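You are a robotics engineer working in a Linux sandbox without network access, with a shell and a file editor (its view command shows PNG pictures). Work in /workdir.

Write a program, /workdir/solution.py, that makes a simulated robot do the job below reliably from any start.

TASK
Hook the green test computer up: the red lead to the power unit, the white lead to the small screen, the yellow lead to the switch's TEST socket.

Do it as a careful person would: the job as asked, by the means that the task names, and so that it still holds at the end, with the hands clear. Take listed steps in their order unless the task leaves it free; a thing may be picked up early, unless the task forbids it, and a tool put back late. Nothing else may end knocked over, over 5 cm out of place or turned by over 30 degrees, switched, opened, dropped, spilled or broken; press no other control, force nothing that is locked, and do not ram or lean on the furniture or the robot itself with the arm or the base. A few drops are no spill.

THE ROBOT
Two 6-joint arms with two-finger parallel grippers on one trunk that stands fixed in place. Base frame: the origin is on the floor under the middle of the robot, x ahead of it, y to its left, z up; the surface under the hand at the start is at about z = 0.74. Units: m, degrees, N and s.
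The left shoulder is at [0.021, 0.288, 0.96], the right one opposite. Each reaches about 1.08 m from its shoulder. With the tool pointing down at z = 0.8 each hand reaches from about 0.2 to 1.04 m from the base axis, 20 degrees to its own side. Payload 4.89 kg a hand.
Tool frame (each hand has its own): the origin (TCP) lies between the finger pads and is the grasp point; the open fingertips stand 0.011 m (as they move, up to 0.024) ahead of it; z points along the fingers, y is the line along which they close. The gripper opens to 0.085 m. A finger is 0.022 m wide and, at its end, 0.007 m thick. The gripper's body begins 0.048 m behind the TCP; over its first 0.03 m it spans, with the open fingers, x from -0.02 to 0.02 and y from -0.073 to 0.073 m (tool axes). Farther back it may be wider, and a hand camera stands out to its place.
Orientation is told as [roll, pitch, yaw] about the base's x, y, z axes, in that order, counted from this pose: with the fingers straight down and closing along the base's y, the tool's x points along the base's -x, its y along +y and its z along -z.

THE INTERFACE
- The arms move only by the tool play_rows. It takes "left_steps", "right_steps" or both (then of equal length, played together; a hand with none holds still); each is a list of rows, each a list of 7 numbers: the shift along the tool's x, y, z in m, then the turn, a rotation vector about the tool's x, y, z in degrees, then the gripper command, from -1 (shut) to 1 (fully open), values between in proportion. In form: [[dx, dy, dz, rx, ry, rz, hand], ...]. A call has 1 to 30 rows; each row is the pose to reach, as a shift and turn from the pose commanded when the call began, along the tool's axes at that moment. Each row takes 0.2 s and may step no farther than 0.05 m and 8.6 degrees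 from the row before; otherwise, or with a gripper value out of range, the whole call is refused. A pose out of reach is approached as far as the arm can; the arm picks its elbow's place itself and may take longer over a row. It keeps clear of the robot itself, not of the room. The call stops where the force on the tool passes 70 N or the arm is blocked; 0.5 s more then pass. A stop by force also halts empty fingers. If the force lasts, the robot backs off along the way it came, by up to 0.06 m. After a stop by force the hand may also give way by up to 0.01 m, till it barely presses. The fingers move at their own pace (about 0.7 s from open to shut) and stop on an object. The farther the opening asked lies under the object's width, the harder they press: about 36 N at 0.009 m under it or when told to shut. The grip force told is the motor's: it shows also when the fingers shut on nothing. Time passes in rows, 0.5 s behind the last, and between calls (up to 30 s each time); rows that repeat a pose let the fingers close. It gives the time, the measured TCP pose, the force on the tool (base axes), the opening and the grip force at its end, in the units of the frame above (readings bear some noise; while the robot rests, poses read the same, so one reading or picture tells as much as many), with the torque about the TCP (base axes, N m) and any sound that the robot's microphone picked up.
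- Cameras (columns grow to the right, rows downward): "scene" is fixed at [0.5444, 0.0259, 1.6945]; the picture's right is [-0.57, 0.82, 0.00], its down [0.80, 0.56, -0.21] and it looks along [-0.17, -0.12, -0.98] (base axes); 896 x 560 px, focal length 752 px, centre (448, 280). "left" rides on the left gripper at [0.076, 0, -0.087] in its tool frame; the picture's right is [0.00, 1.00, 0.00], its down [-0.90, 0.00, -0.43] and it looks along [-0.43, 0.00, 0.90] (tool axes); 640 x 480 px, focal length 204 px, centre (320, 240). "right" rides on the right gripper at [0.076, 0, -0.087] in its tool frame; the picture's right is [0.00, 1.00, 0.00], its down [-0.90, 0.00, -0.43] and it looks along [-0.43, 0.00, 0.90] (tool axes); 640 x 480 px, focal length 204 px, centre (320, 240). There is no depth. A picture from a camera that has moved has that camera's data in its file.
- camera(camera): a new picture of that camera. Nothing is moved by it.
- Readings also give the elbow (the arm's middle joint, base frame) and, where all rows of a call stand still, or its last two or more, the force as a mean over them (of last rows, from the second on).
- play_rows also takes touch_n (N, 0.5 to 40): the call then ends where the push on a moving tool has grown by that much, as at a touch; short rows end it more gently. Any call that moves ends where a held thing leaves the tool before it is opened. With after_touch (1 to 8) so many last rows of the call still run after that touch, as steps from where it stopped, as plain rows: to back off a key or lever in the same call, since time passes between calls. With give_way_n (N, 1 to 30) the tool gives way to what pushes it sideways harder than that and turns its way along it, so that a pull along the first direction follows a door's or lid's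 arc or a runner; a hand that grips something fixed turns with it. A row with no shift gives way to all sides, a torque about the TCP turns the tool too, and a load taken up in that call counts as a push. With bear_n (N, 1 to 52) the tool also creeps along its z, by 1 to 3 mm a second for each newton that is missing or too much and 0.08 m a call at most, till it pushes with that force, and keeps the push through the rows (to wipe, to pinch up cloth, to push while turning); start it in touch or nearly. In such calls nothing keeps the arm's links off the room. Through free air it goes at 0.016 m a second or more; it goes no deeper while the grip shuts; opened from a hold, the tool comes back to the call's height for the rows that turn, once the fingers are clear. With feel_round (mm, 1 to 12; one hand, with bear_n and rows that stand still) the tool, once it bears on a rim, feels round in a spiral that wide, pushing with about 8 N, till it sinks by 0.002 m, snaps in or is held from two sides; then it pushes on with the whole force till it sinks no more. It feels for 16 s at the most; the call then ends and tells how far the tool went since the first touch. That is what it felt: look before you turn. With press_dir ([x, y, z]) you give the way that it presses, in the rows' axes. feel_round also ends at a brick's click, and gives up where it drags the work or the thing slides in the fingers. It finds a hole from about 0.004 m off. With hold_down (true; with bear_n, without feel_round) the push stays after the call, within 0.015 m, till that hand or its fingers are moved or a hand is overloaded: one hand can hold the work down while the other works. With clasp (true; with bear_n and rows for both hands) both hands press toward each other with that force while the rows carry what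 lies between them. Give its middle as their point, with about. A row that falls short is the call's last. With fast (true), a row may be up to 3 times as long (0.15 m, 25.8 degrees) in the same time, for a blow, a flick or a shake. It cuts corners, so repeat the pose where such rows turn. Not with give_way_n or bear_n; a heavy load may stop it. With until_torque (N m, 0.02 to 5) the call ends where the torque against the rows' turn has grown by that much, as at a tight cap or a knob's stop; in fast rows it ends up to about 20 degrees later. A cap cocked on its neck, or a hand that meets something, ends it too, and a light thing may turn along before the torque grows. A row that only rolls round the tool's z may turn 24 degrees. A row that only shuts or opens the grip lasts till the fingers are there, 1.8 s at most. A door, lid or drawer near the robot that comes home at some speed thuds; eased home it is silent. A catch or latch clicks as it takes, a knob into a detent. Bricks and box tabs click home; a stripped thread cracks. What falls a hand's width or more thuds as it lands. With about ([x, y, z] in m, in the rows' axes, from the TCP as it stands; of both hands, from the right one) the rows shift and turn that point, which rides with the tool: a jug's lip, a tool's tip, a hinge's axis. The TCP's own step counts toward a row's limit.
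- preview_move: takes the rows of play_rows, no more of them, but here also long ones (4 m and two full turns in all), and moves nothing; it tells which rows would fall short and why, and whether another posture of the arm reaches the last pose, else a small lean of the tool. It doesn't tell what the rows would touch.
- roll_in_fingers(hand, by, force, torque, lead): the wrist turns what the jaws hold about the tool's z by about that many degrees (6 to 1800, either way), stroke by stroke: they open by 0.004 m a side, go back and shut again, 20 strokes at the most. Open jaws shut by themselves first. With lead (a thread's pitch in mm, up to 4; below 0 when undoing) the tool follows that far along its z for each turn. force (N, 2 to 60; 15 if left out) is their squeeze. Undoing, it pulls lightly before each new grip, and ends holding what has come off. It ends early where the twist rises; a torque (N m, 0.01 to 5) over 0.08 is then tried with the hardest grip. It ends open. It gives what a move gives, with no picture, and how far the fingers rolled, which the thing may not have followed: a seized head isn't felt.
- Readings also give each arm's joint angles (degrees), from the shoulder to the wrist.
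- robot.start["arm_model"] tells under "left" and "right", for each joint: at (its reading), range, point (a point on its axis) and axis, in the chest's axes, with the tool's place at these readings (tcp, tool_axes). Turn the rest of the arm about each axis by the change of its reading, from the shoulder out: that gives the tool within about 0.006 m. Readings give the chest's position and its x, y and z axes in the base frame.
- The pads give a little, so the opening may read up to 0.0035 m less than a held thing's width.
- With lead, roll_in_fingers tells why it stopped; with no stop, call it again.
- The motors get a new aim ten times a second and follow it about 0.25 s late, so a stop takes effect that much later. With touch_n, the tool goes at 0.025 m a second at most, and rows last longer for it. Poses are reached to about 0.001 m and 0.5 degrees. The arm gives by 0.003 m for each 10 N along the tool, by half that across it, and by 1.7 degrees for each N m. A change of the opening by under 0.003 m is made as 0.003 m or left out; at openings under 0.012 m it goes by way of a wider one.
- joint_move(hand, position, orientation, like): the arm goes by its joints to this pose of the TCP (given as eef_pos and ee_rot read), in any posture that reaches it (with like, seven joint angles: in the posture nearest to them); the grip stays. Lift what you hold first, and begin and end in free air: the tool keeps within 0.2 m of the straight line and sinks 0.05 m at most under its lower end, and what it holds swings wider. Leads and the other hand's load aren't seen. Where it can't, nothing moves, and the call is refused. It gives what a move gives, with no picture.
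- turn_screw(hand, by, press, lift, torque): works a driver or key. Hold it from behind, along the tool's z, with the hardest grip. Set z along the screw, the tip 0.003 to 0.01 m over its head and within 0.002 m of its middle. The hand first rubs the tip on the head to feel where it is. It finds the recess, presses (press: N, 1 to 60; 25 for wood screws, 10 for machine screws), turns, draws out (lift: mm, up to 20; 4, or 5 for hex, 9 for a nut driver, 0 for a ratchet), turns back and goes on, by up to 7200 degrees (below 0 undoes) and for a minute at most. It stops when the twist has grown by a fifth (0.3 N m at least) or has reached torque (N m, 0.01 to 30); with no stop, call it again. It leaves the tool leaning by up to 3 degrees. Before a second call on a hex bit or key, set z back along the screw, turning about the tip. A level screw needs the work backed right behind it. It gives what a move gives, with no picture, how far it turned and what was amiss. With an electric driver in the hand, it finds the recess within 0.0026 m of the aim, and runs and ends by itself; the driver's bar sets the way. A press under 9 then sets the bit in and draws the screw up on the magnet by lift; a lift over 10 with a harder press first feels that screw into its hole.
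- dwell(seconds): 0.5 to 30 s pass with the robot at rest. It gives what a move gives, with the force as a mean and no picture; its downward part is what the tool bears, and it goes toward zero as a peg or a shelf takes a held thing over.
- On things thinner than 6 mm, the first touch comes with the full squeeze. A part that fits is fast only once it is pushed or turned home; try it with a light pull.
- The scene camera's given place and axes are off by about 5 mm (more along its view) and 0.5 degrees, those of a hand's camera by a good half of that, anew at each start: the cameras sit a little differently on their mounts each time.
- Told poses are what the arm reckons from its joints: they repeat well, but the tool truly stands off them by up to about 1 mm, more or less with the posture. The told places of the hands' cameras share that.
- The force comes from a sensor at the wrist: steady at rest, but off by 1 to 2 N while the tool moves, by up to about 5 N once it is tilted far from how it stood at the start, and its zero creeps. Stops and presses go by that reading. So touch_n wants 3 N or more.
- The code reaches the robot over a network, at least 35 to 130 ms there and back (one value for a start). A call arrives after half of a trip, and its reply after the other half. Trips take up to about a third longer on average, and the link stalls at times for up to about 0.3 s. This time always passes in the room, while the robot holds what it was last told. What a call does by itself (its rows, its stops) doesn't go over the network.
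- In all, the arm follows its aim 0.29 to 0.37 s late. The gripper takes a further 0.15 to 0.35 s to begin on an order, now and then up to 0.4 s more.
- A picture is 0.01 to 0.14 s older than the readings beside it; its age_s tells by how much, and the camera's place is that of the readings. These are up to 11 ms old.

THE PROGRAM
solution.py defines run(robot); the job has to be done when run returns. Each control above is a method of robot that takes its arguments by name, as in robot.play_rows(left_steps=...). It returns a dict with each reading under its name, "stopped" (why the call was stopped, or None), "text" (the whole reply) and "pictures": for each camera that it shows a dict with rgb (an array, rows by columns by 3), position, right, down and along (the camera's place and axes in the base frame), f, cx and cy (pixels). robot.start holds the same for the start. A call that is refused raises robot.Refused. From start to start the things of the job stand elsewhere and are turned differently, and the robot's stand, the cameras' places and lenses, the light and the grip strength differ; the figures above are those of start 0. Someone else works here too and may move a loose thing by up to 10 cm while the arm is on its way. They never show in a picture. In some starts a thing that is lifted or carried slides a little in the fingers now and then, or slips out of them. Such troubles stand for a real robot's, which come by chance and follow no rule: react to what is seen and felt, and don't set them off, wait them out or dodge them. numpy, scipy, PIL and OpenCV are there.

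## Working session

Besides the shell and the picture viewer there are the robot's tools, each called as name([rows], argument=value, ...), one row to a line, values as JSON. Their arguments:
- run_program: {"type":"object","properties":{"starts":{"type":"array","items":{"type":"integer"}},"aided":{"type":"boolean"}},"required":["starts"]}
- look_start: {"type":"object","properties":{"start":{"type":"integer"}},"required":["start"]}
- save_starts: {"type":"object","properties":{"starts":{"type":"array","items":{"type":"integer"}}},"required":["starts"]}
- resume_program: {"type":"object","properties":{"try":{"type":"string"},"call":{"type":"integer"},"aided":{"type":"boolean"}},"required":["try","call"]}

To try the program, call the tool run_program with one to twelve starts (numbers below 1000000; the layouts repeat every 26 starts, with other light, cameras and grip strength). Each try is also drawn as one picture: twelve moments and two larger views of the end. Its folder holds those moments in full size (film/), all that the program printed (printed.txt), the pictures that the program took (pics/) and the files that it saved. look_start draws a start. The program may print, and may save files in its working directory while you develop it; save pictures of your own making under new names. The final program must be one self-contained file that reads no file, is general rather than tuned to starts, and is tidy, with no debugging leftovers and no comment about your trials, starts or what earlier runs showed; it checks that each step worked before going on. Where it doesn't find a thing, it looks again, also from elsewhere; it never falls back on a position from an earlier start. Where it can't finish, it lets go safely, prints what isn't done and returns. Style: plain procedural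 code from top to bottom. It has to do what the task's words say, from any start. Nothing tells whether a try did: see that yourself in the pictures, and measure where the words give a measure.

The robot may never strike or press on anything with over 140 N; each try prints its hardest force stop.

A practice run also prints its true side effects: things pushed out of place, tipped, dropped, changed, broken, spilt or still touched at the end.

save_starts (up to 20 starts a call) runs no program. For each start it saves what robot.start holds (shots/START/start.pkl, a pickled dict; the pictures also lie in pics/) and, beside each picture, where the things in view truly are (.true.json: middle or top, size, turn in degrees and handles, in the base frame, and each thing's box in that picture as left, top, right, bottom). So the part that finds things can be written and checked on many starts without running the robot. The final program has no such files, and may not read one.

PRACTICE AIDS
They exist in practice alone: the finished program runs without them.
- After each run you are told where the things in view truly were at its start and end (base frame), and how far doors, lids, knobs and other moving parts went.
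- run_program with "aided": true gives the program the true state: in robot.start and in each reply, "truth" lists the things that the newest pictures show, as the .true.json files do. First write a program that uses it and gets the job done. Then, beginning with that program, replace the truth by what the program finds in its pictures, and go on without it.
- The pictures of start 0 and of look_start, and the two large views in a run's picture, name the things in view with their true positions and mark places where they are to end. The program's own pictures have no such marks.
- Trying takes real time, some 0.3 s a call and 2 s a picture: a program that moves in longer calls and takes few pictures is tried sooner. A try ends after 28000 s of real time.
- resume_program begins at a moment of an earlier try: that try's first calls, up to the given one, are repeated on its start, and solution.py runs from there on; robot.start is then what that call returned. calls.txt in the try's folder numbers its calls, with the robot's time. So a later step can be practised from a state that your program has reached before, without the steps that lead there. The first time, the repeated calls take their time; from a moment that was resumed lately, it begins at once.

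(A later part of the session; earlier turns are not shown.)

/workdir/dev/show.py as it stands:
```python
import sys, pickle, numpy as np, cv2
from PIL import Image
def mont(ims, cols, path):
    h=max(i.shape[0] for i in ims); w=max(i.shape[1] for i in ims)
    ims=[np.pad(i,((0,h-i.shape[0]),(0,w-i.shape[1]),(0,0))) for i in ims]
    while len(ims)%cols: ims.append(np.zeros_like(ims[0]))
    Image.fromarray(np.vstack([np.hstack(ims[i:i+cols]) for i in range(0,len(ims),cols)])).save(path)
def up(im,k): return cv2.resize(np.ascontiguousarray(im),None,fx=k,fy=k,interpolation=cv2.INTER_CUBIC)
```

View /workdir/tmp/a.png

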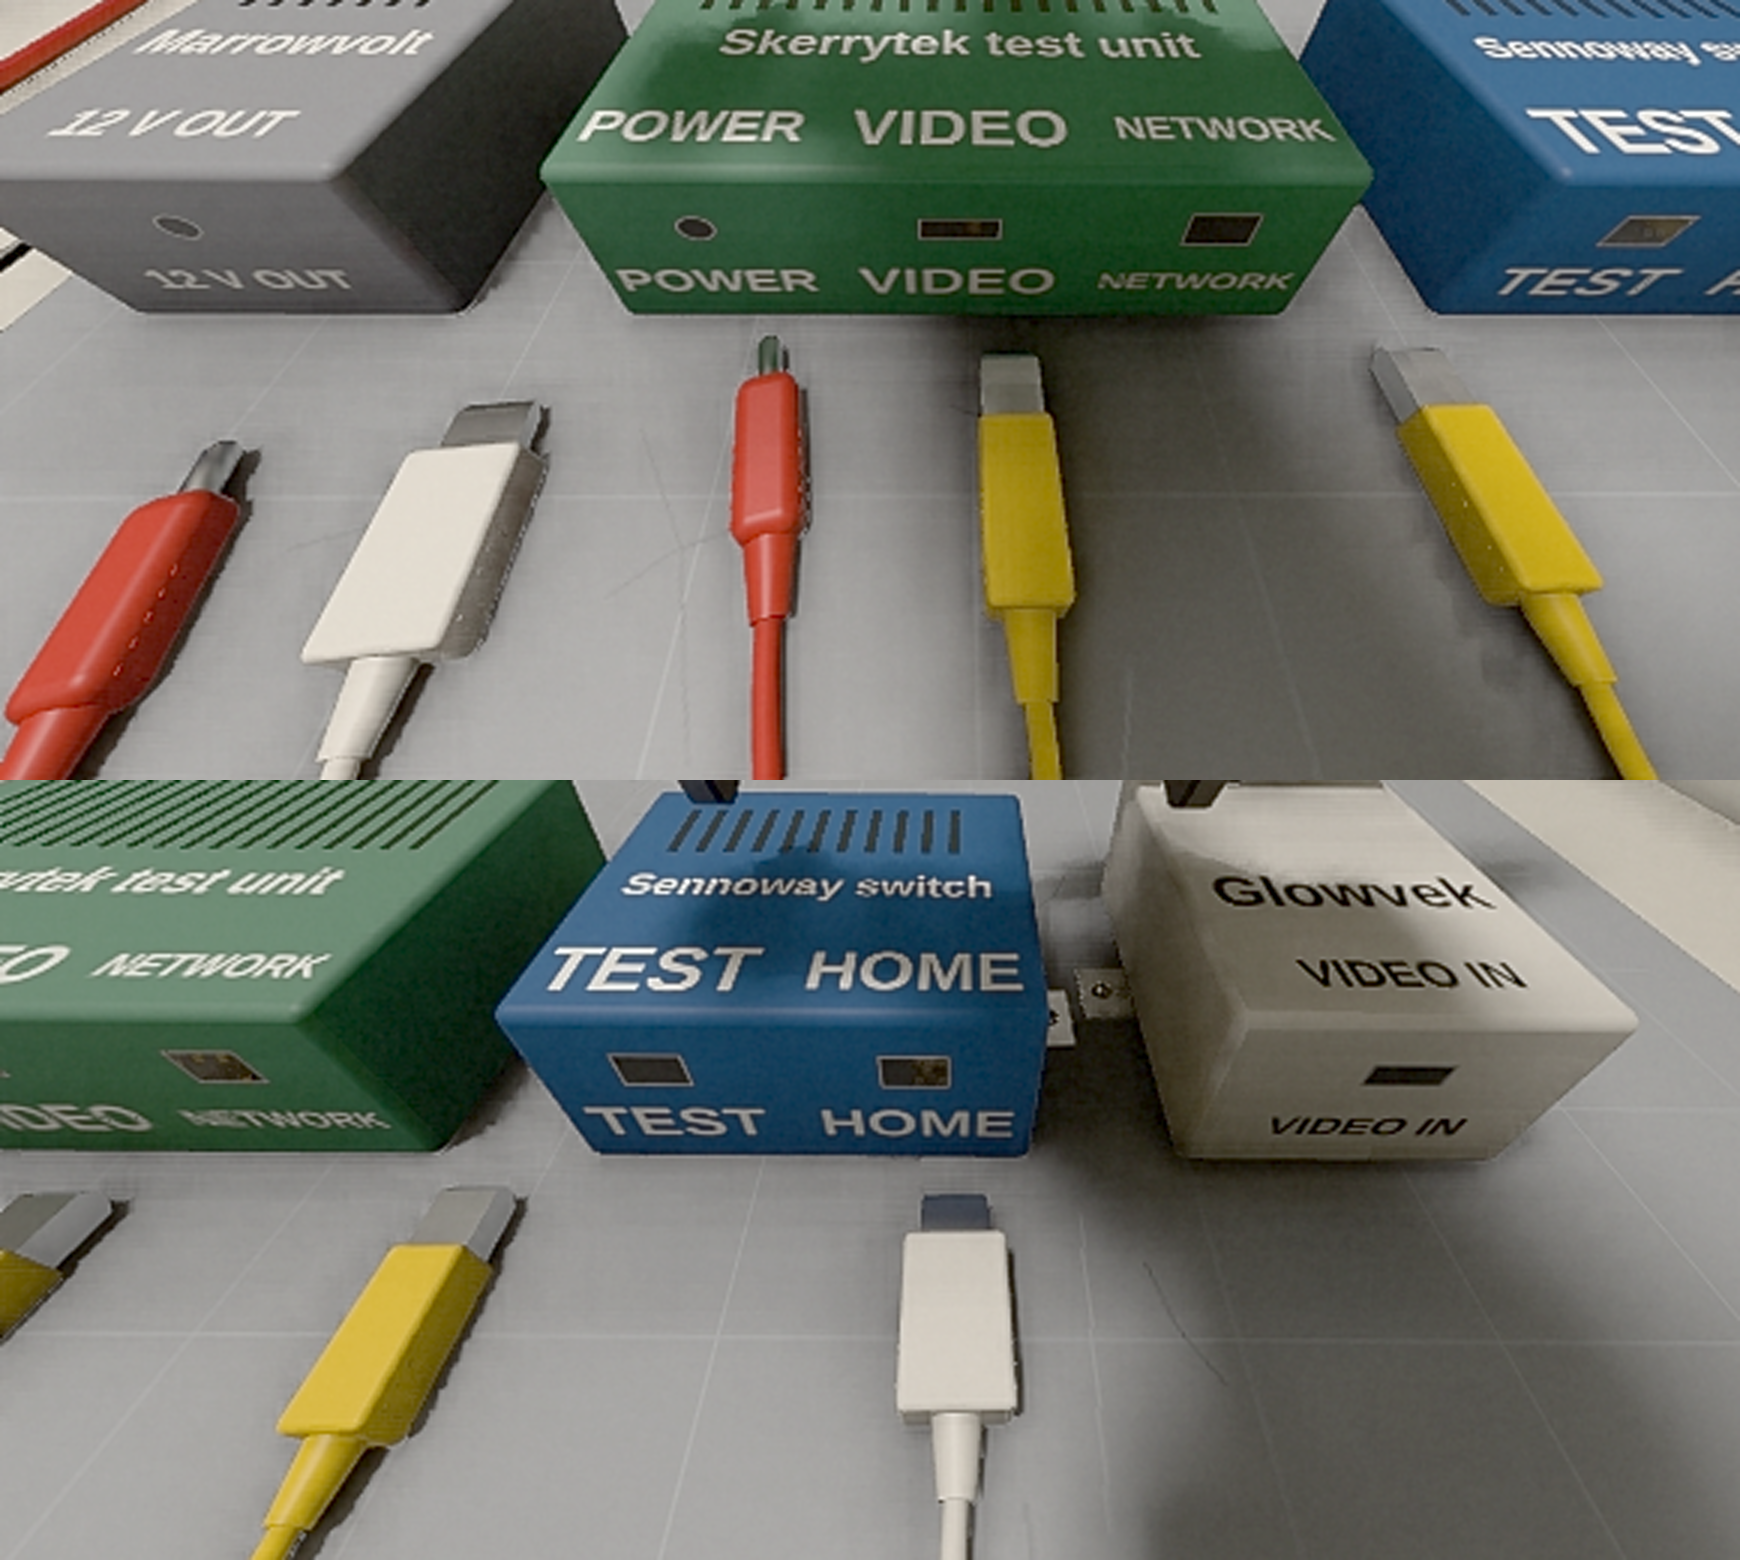

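```bash
cd /workdir; cat >> dev/show.py <<'E'
def proj(pic,P):
    d=np.asarray(P)-pic['position']
    z=d@pic['along']
    return np.stack([pic['cx']+pic['f']*(d@pic['right'])/z, pic['cy']+pic['f']*(d@pic['down'])/z],-1)
def rect(pic,o,u,v,w,h,res,off=-0.5):
    a,b=np.meshgrid(np.arange(w)*res,np.arange(h)*res)
    P=np.asarray(o)+a[...,None]*np.asarray(u)+b[...,None]*np.asarray(v)
    q=(proj(pic,P)+off).astype(np.float32)
    return cv2.remap(pic['rgb'],q[...,0],q[...,1],cv2.INTER_CUBIC)
E
python3 -c "
import sys,json; sys.path.insert(0,'dev')
from show import *
ims=[]
for s in range(26):
    d=pickle.load(open(f'shots/{s}/start.pkl','rb'))
    T=[t for c in ['left','right','scene'] for t in json.load(open(f'shots/{s}/pics/000_{c}.true.json'))['things'] if 'plug' in t['name']]
    c=np.mean([t['centre'] for t in T],0)
    im=rect(d['pictures']['scene'],[c[0]+0.26,c[1]+0.33,0.788],[0,-1,0],[-1,0,0],640,230,0.001)
    cv2.putText(im,str(s),(5,25),0,0.9,(255,255,0),2)
    ims.append(im)
mont(ims,3,'tmp/a.png')
"
```

```text
(no output)
```

View /workdir/tmp/a.png

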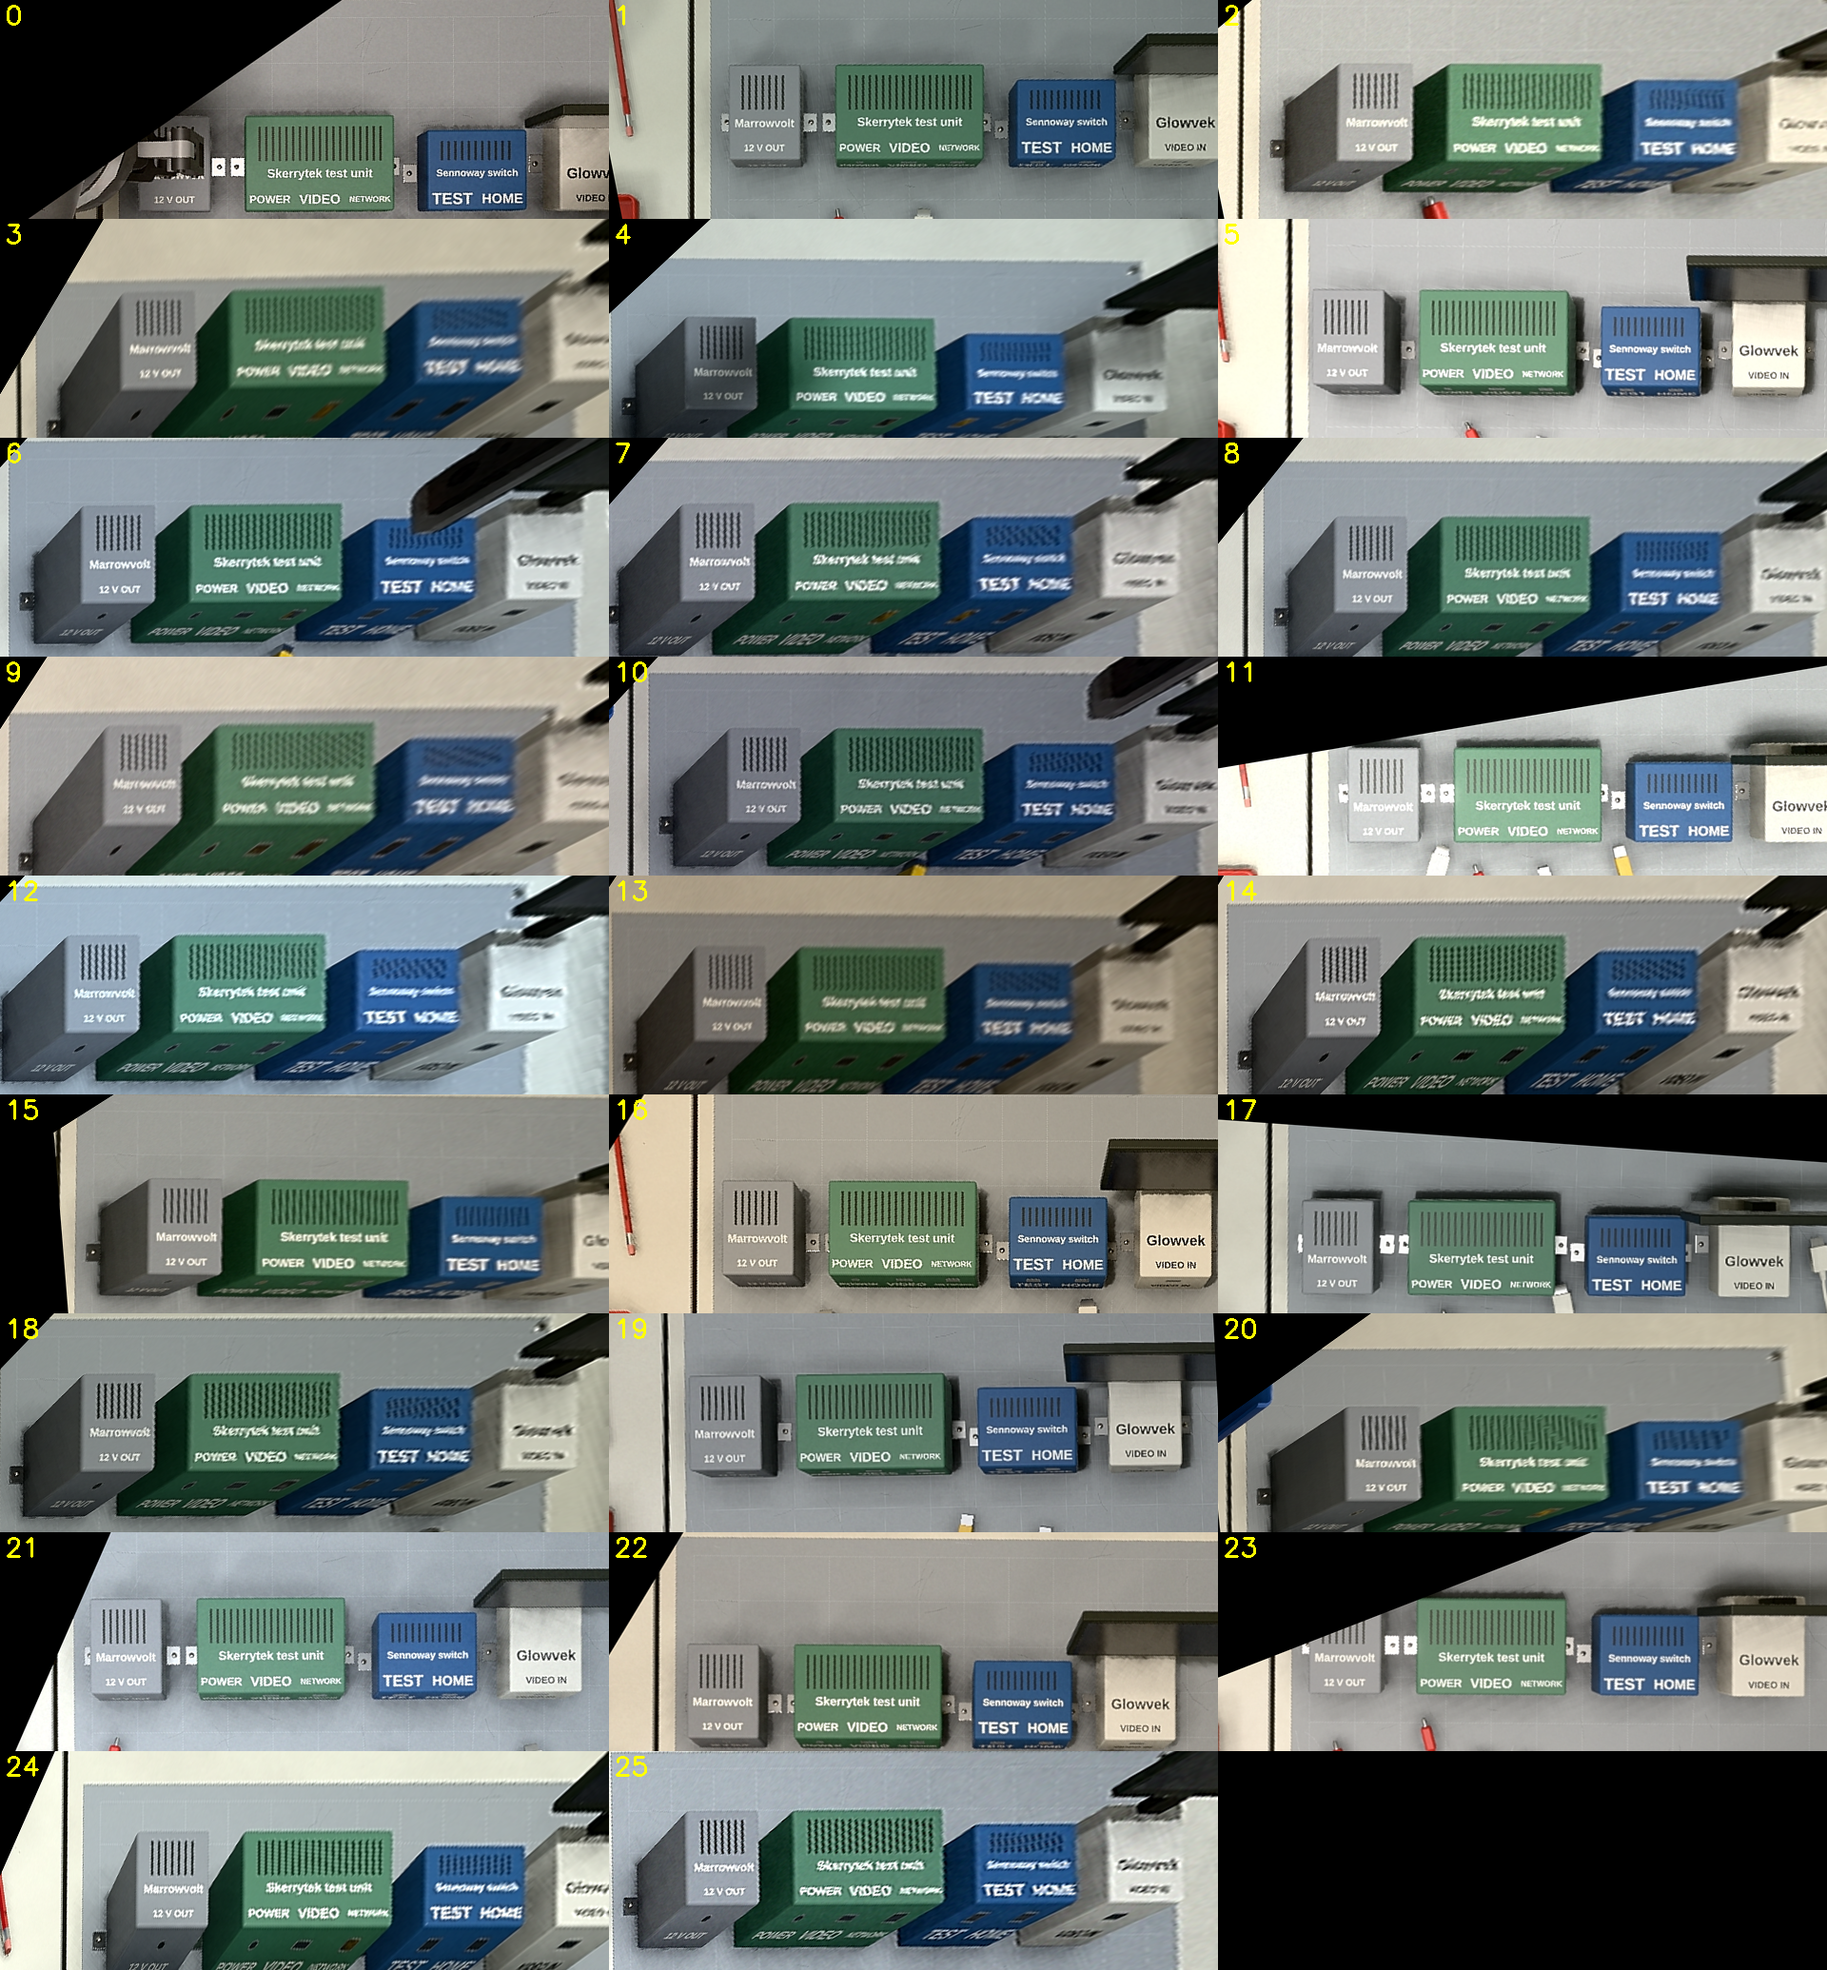

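```bash
cd /workdir; cat > dev/ba.py <<'E'
import sys; sys.path.insert(0,'dev')
from show import *
from scipy.spatial.transform import Rotation as Rot
from scipy.optimize import least_squares
def corrected(pic,c):
    A=np.stack([pic['right'],pic['down'],pic['along']],1)
    q=dict(pic); q['position']=pic['position']+A@c[:3]
    B=A@Rot.from_rotvec(c[3:6]).as_matrix()
    q['right'],q['down'],q['along']=B.T
    return q
E
python3 -c "
import sys,json; sys.path.insert(0,'dev')
from show import *
L=pickle.load(open('runs/004_start0/log.pkl','rb'))
ims=[]
for i in [3,4,5,7,8,9,10,11]:
    p=L[i]['pic']
    ims.append(rect(p,[0.57,0.15,0.795],[0,-1,0],[0,0,-1],1800,220,0.0003))
mont(ims,1,'tmp/a.png')
"
```

```text
(no output)
```

View /workdir/tmp/a.png

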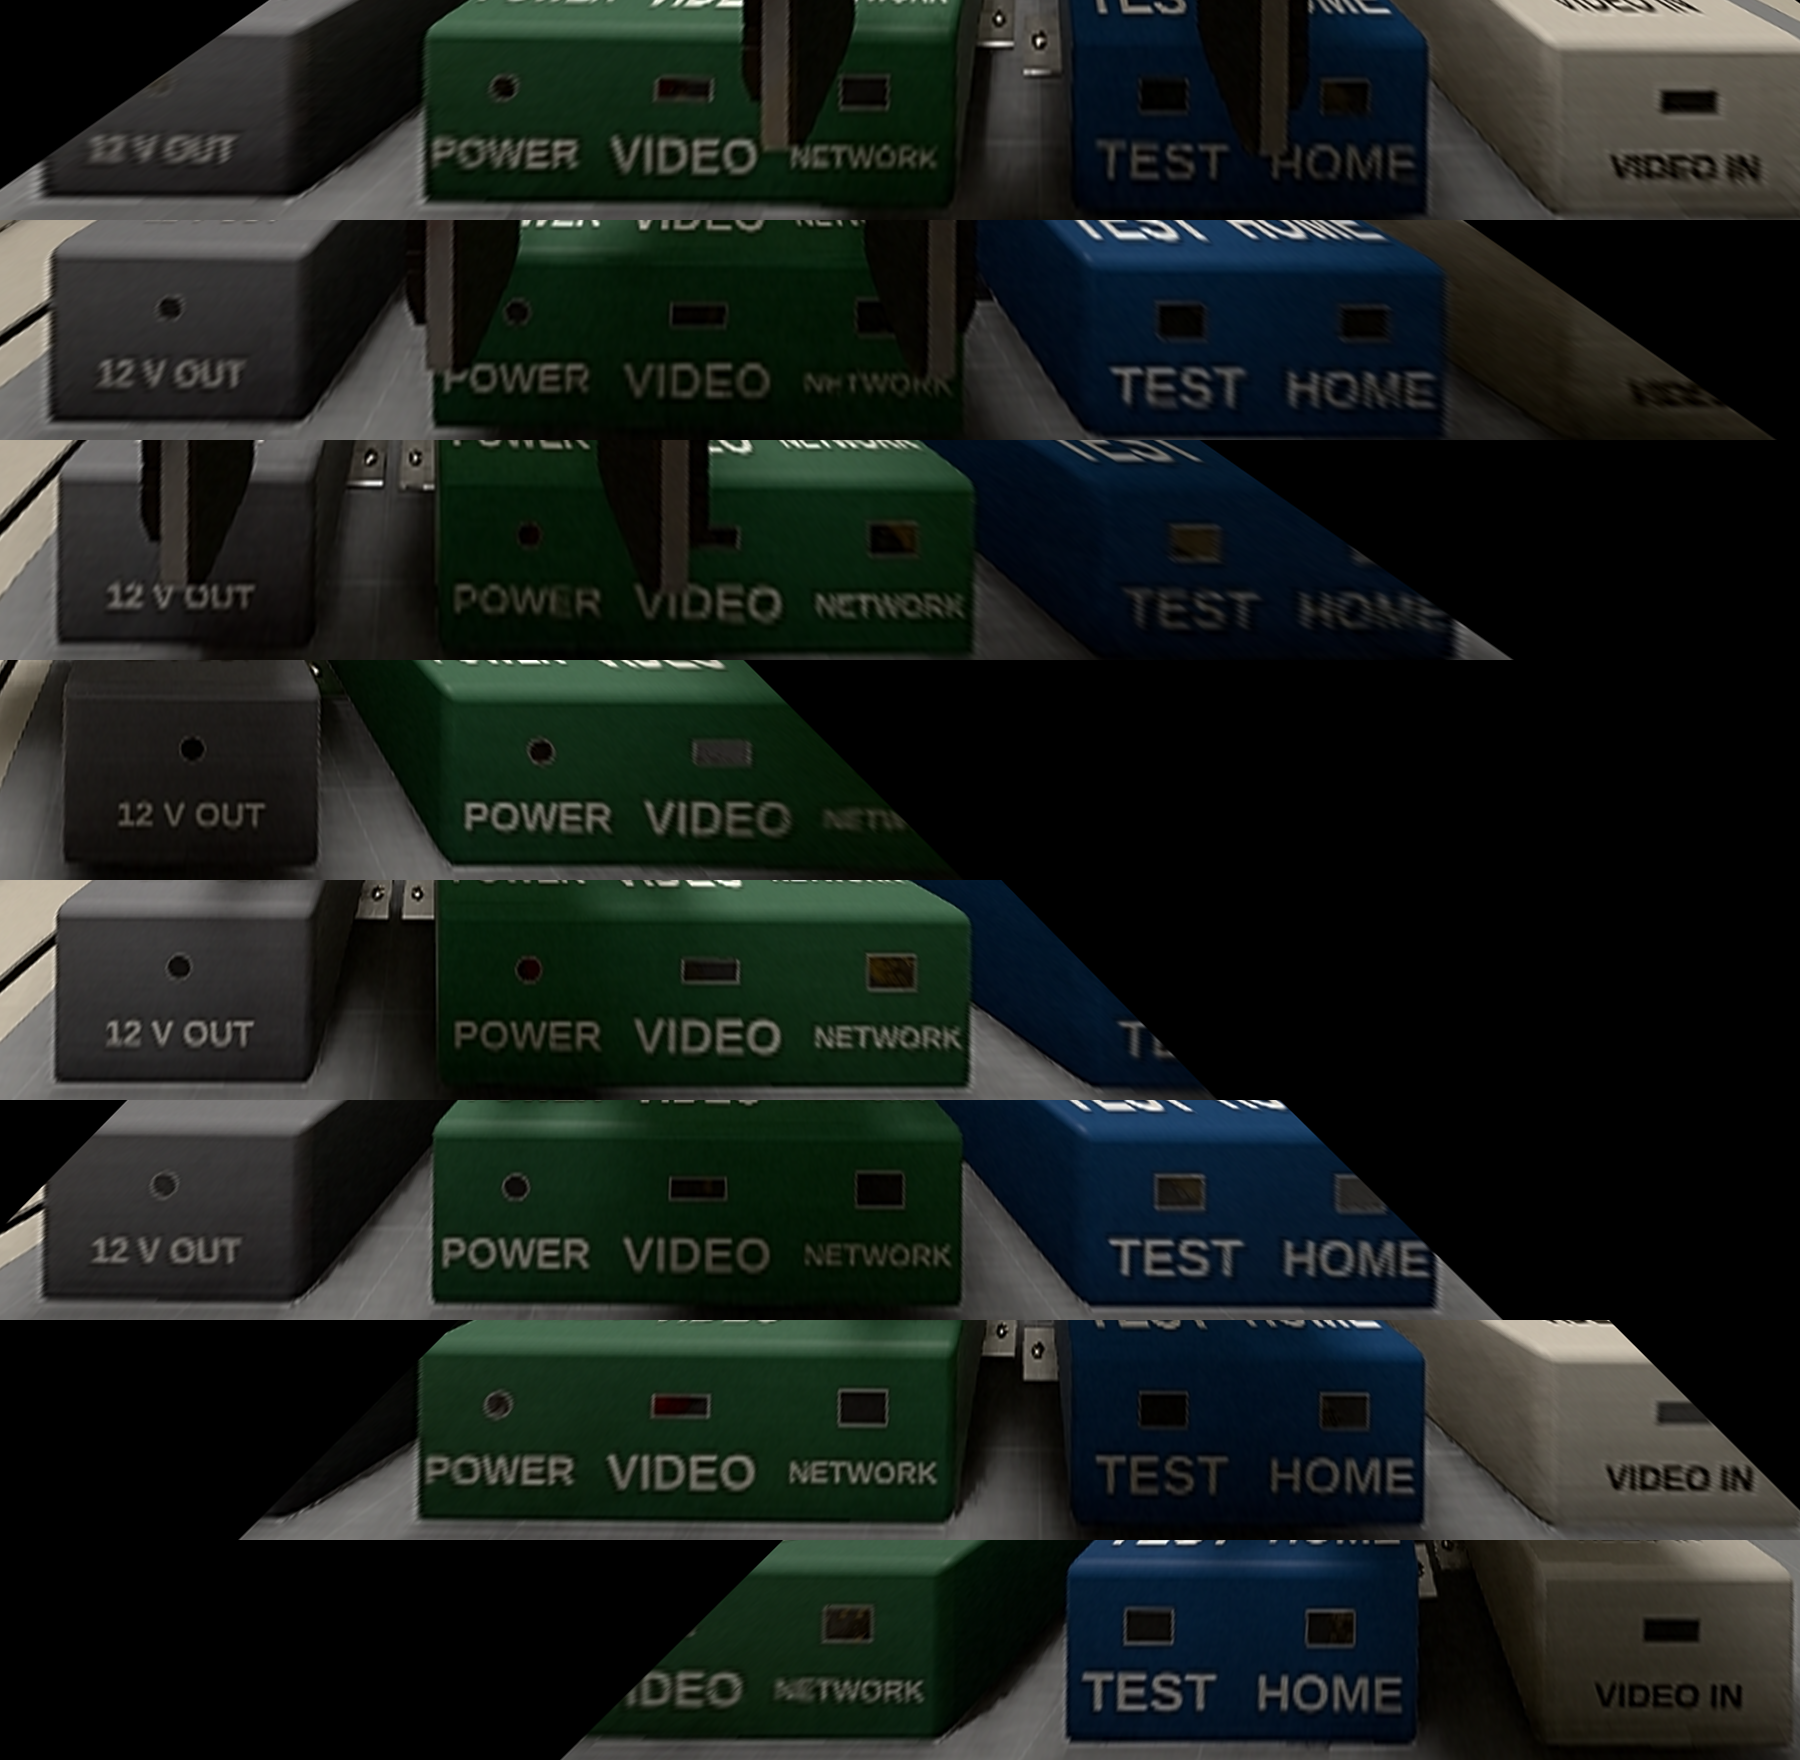

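```bash
cd /workdir; cat > dev/ba1.py <<'E'
from ba import *
L=pickle.load(open('runs/004_start0/log.pkl','rb'))
views=[3,4,5,7,8,9,10,11]
pts={3:{1:(503,87),2:(683,89),3:(864,92),4:(1163,95),5:(1345,97),6:(1689,101)},
4:{0:(170,307),1:(517,312),2:(697,314),4:(1180,320),5:(1363,323)},
5:{1:(528,535),3:(892,539),4:(1196,543)},
7:{0:(192,748),1:(541,750),2:(722,752)},
8:{0:(179,967),1:(529,970),2:(710,971),3:(891,973)},
9:{0:(164,1185),1:(515,1186),2:(697,1188),3:(879,1190),4:(1179,1192)},
10:{1:(498,1404),2:(680,1406),3:(862,1407),4:(1164,1409),5:(1345,1410)},
11:{3:(848,1624),4:(1149,1626),5:(1330,1627),6:(1671,1630)}}
obs=[]
for r,i in enumerate(views):
    for k,(a,b) in pts[i].items():
        P=[0.57,0.15-a*0.0003,0.795-(b-220*r)*0.0003]
        obs.append((i,k,proj(L[i]['pic'],P)))
def res(x):
    c=x[:6]; out=[]
    for i,k,uv in obs:
        out+=list(proj(corrected(L[i]['pic'],c),[x[6],x[8+k],x[7]])-uv)
    return np.r_[out,c[:3]/0.003*0.2,c[3:]/0.005*0.2]
x0=np.r_[np.zeros(6),0.57,0.77,[0.1,0,-0.06,-0.11,-0.2,-0.25,-0.35]]
s=least_squares(res,x0,x_scale=0.001)
print(np.round(s.x*1000,2),np.std(s.fun),np.diff(s.x[8:])*1000)
J=s.jac; print(np.round(np.sqrt(np.diag(np.linalg.inv(J.T@J)))*np.std(s.fun)*1000,2))
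c=s.x[:6]; np.save('tmp/c0.npy',s.x)
ims=[]
for i in [7,8,10,11]:
    p=corrected(L[i]['pic'],c)
    ims.append(rect(p,[s.x[6],0.15,0.795],[0,-1,0],[0,0,-1],1800,220,0.0003))
for i in [1,9]:
    p=corrected(L[i]['pic'],c)
    ims.append(rect(p,[0.67,0.15,0.786],[0,-1,0],[-1,0,0],1800,380,0.0003))
Image.fromarray(np.vstack(ims)).save('tmp/a.png')
E
PYTHONPATH=dev python3 dev/ba1.py
```

```text
Traceback (most recent call last):
  File "/workdir/dev/ba1.py", line 1, in <module>
    from ba import *
  File "/workdir/dev/ba.py", line 2, in <module>
    from show import *
  File "/workdir/dev/show.py", line 1, in <module>
    import sys, pickle, numpy as np, cv2
ModuleNotFoundError: No module named 'cv2'
```

View /workdir/tmp/a.png

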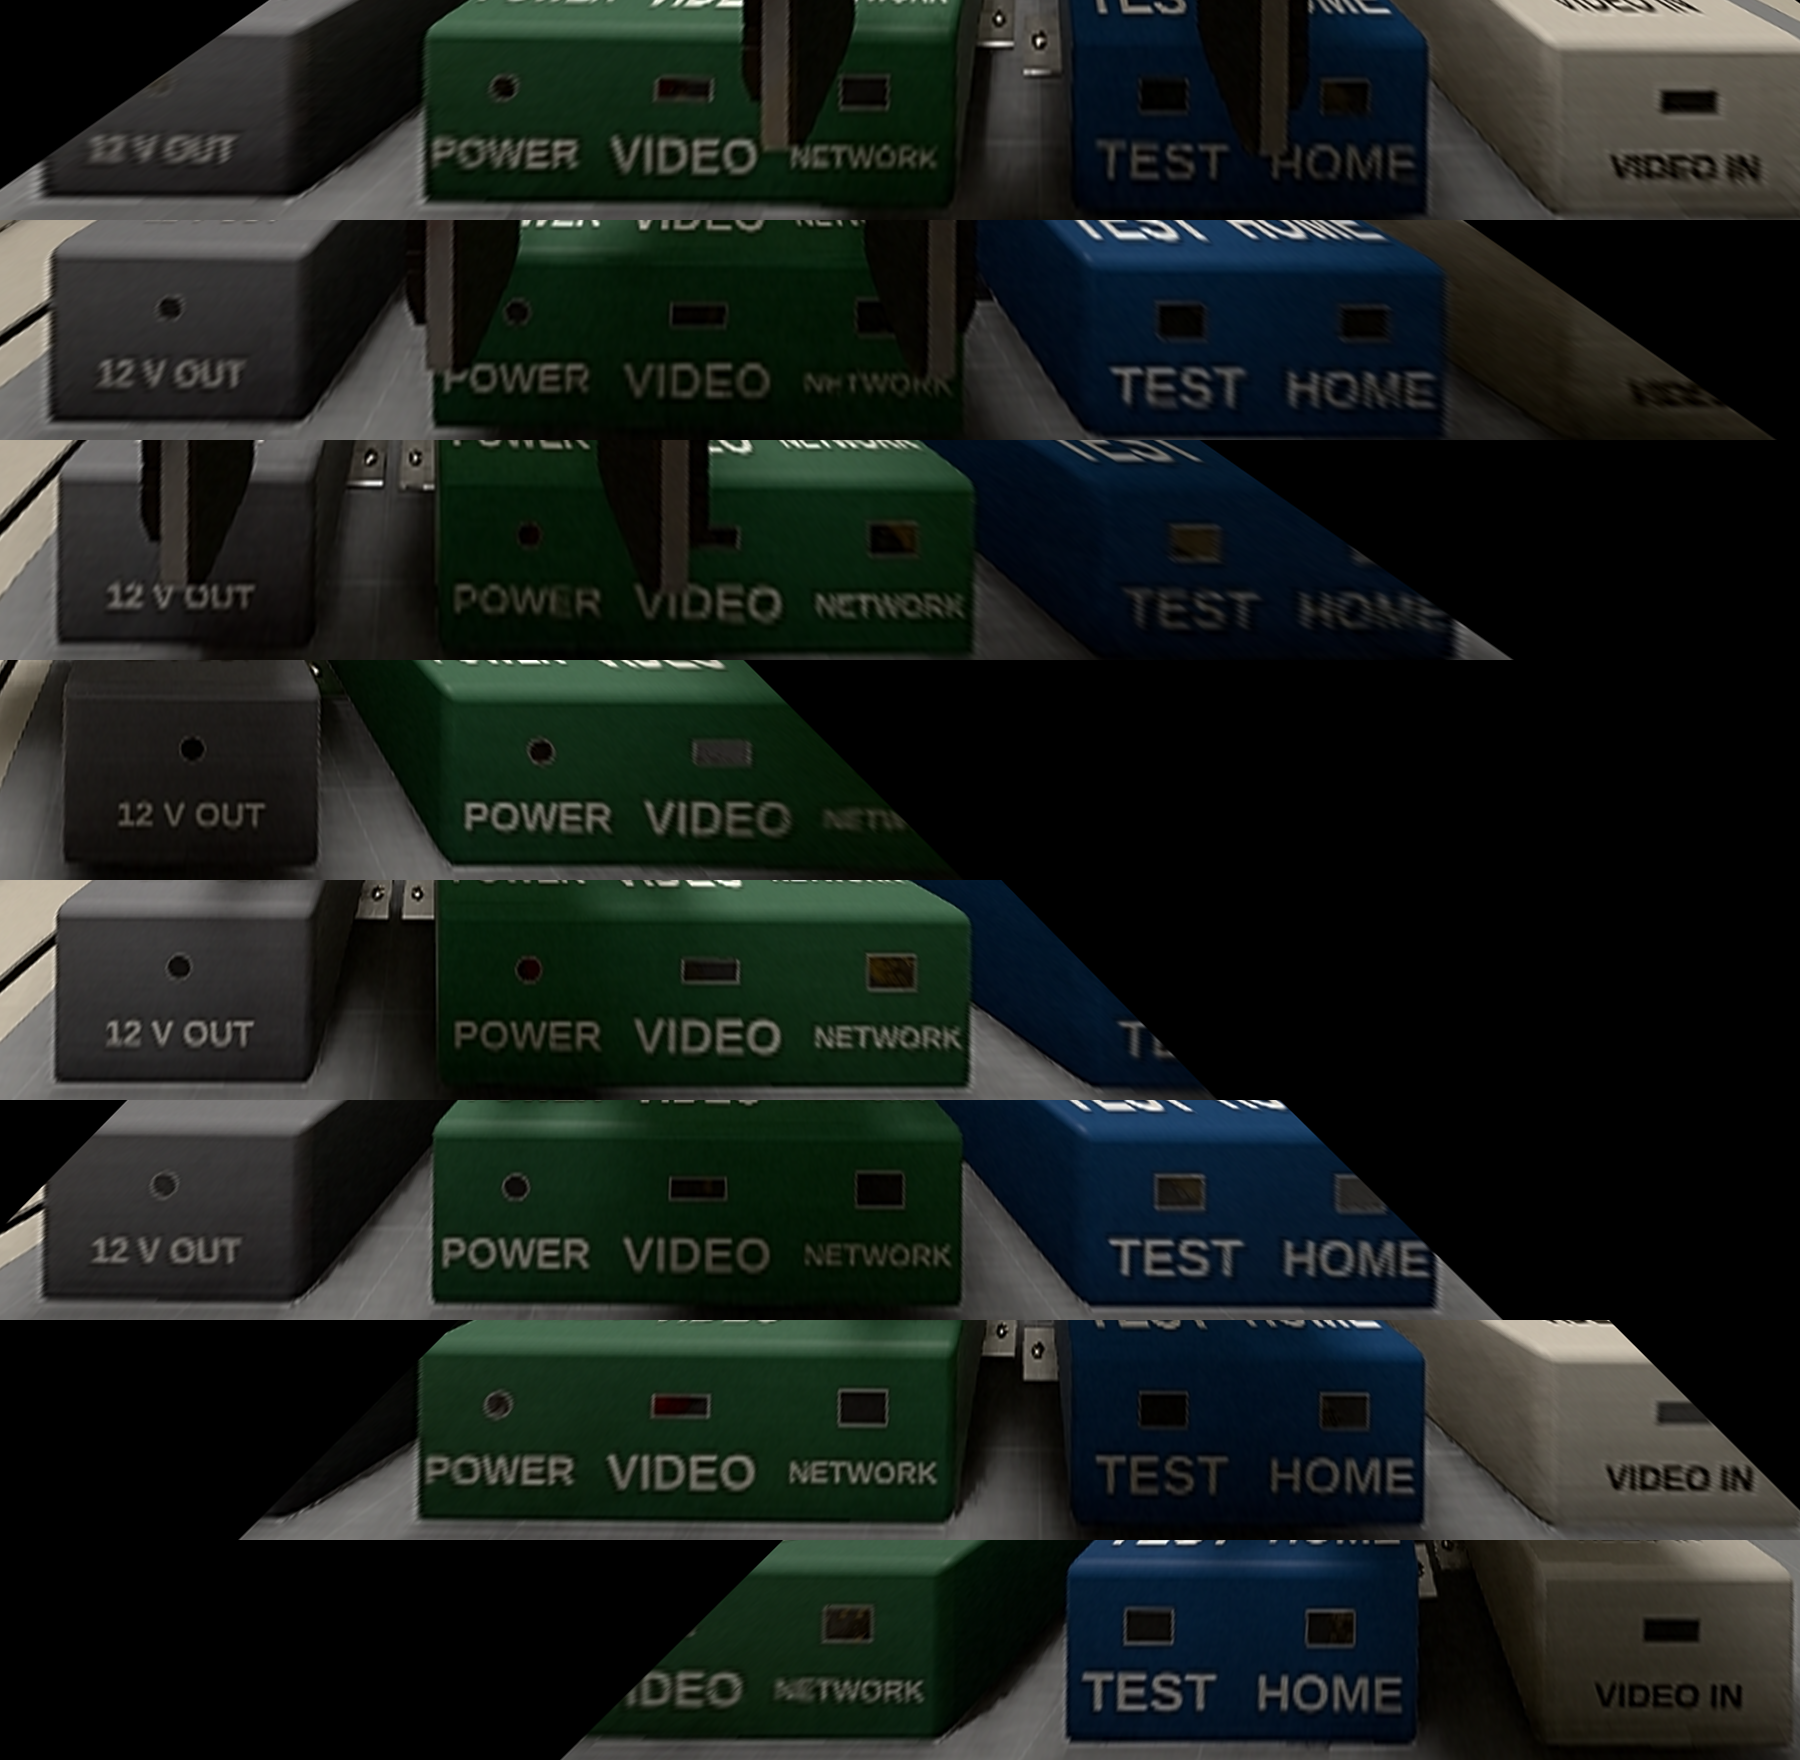

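```bash
cd /workdir; python3 dev/ba1.py
```

```text
[ 4.4300e+00  4.1000e-01 -2.4600e+00 -4.0600e+00 -6.6000e+00 -6.0400e+00
  5.6530e+02  7.7568e+02  9.6250e+01 -3.7300e+00 -5.5710e+01 -1.0778e+02
 -1.9392e+02 -2.4584e+02 -3.4385e+02] 0.2698421516404746 [-99.98565136 -51.97302105 -52.07541756 -86.14299158 -51.91371189
 -98.01640319]
[3.65 0.24 0.65 6.54 0.39 0.29 1.22 0.24 3.65 3.65 3.65 3.66 3.67 3.66
 3.65]
```

```bash
cd /workdir; cat > dev/t.py <<'E'
from ba import *
L=pickle.load(open('runs/004_start0/log.pkl','rb'))
x=np.load('tmp/c0.npy'); c=x[:6].copy(); c[0]-=0.0048
ims=[]
def g(im): return (255*(im/255.)**0.6).astype(np.uint8)
for z in [0.752,0.746]:
  for i,(cx,cy) in [(8,(0.539,-0.025)),(8,(0.525,0.028)),(9,(0.533,-0.073)),(10,(0.534,-0.159)),(11,(0.535,-0.261))]:
    p=corrected(L[i]['pic'],c)
    im=g(rect(p,[cx+0.035,cy+0.0175,z],[0,-1,0],[-1,0,0],350,800,0.0001))
    for k in range(0,800,50): cv2.line(im,(0,k),(20 if k%100==50 else 10,k),(0,255,255))
    cv2.drawMarker(im,(175,350),(0,0,255))
    ims.append(im)
mont(ims,5,'tmp/a.png')
E
python3 dev/t.py
```

```text
(no output)
```

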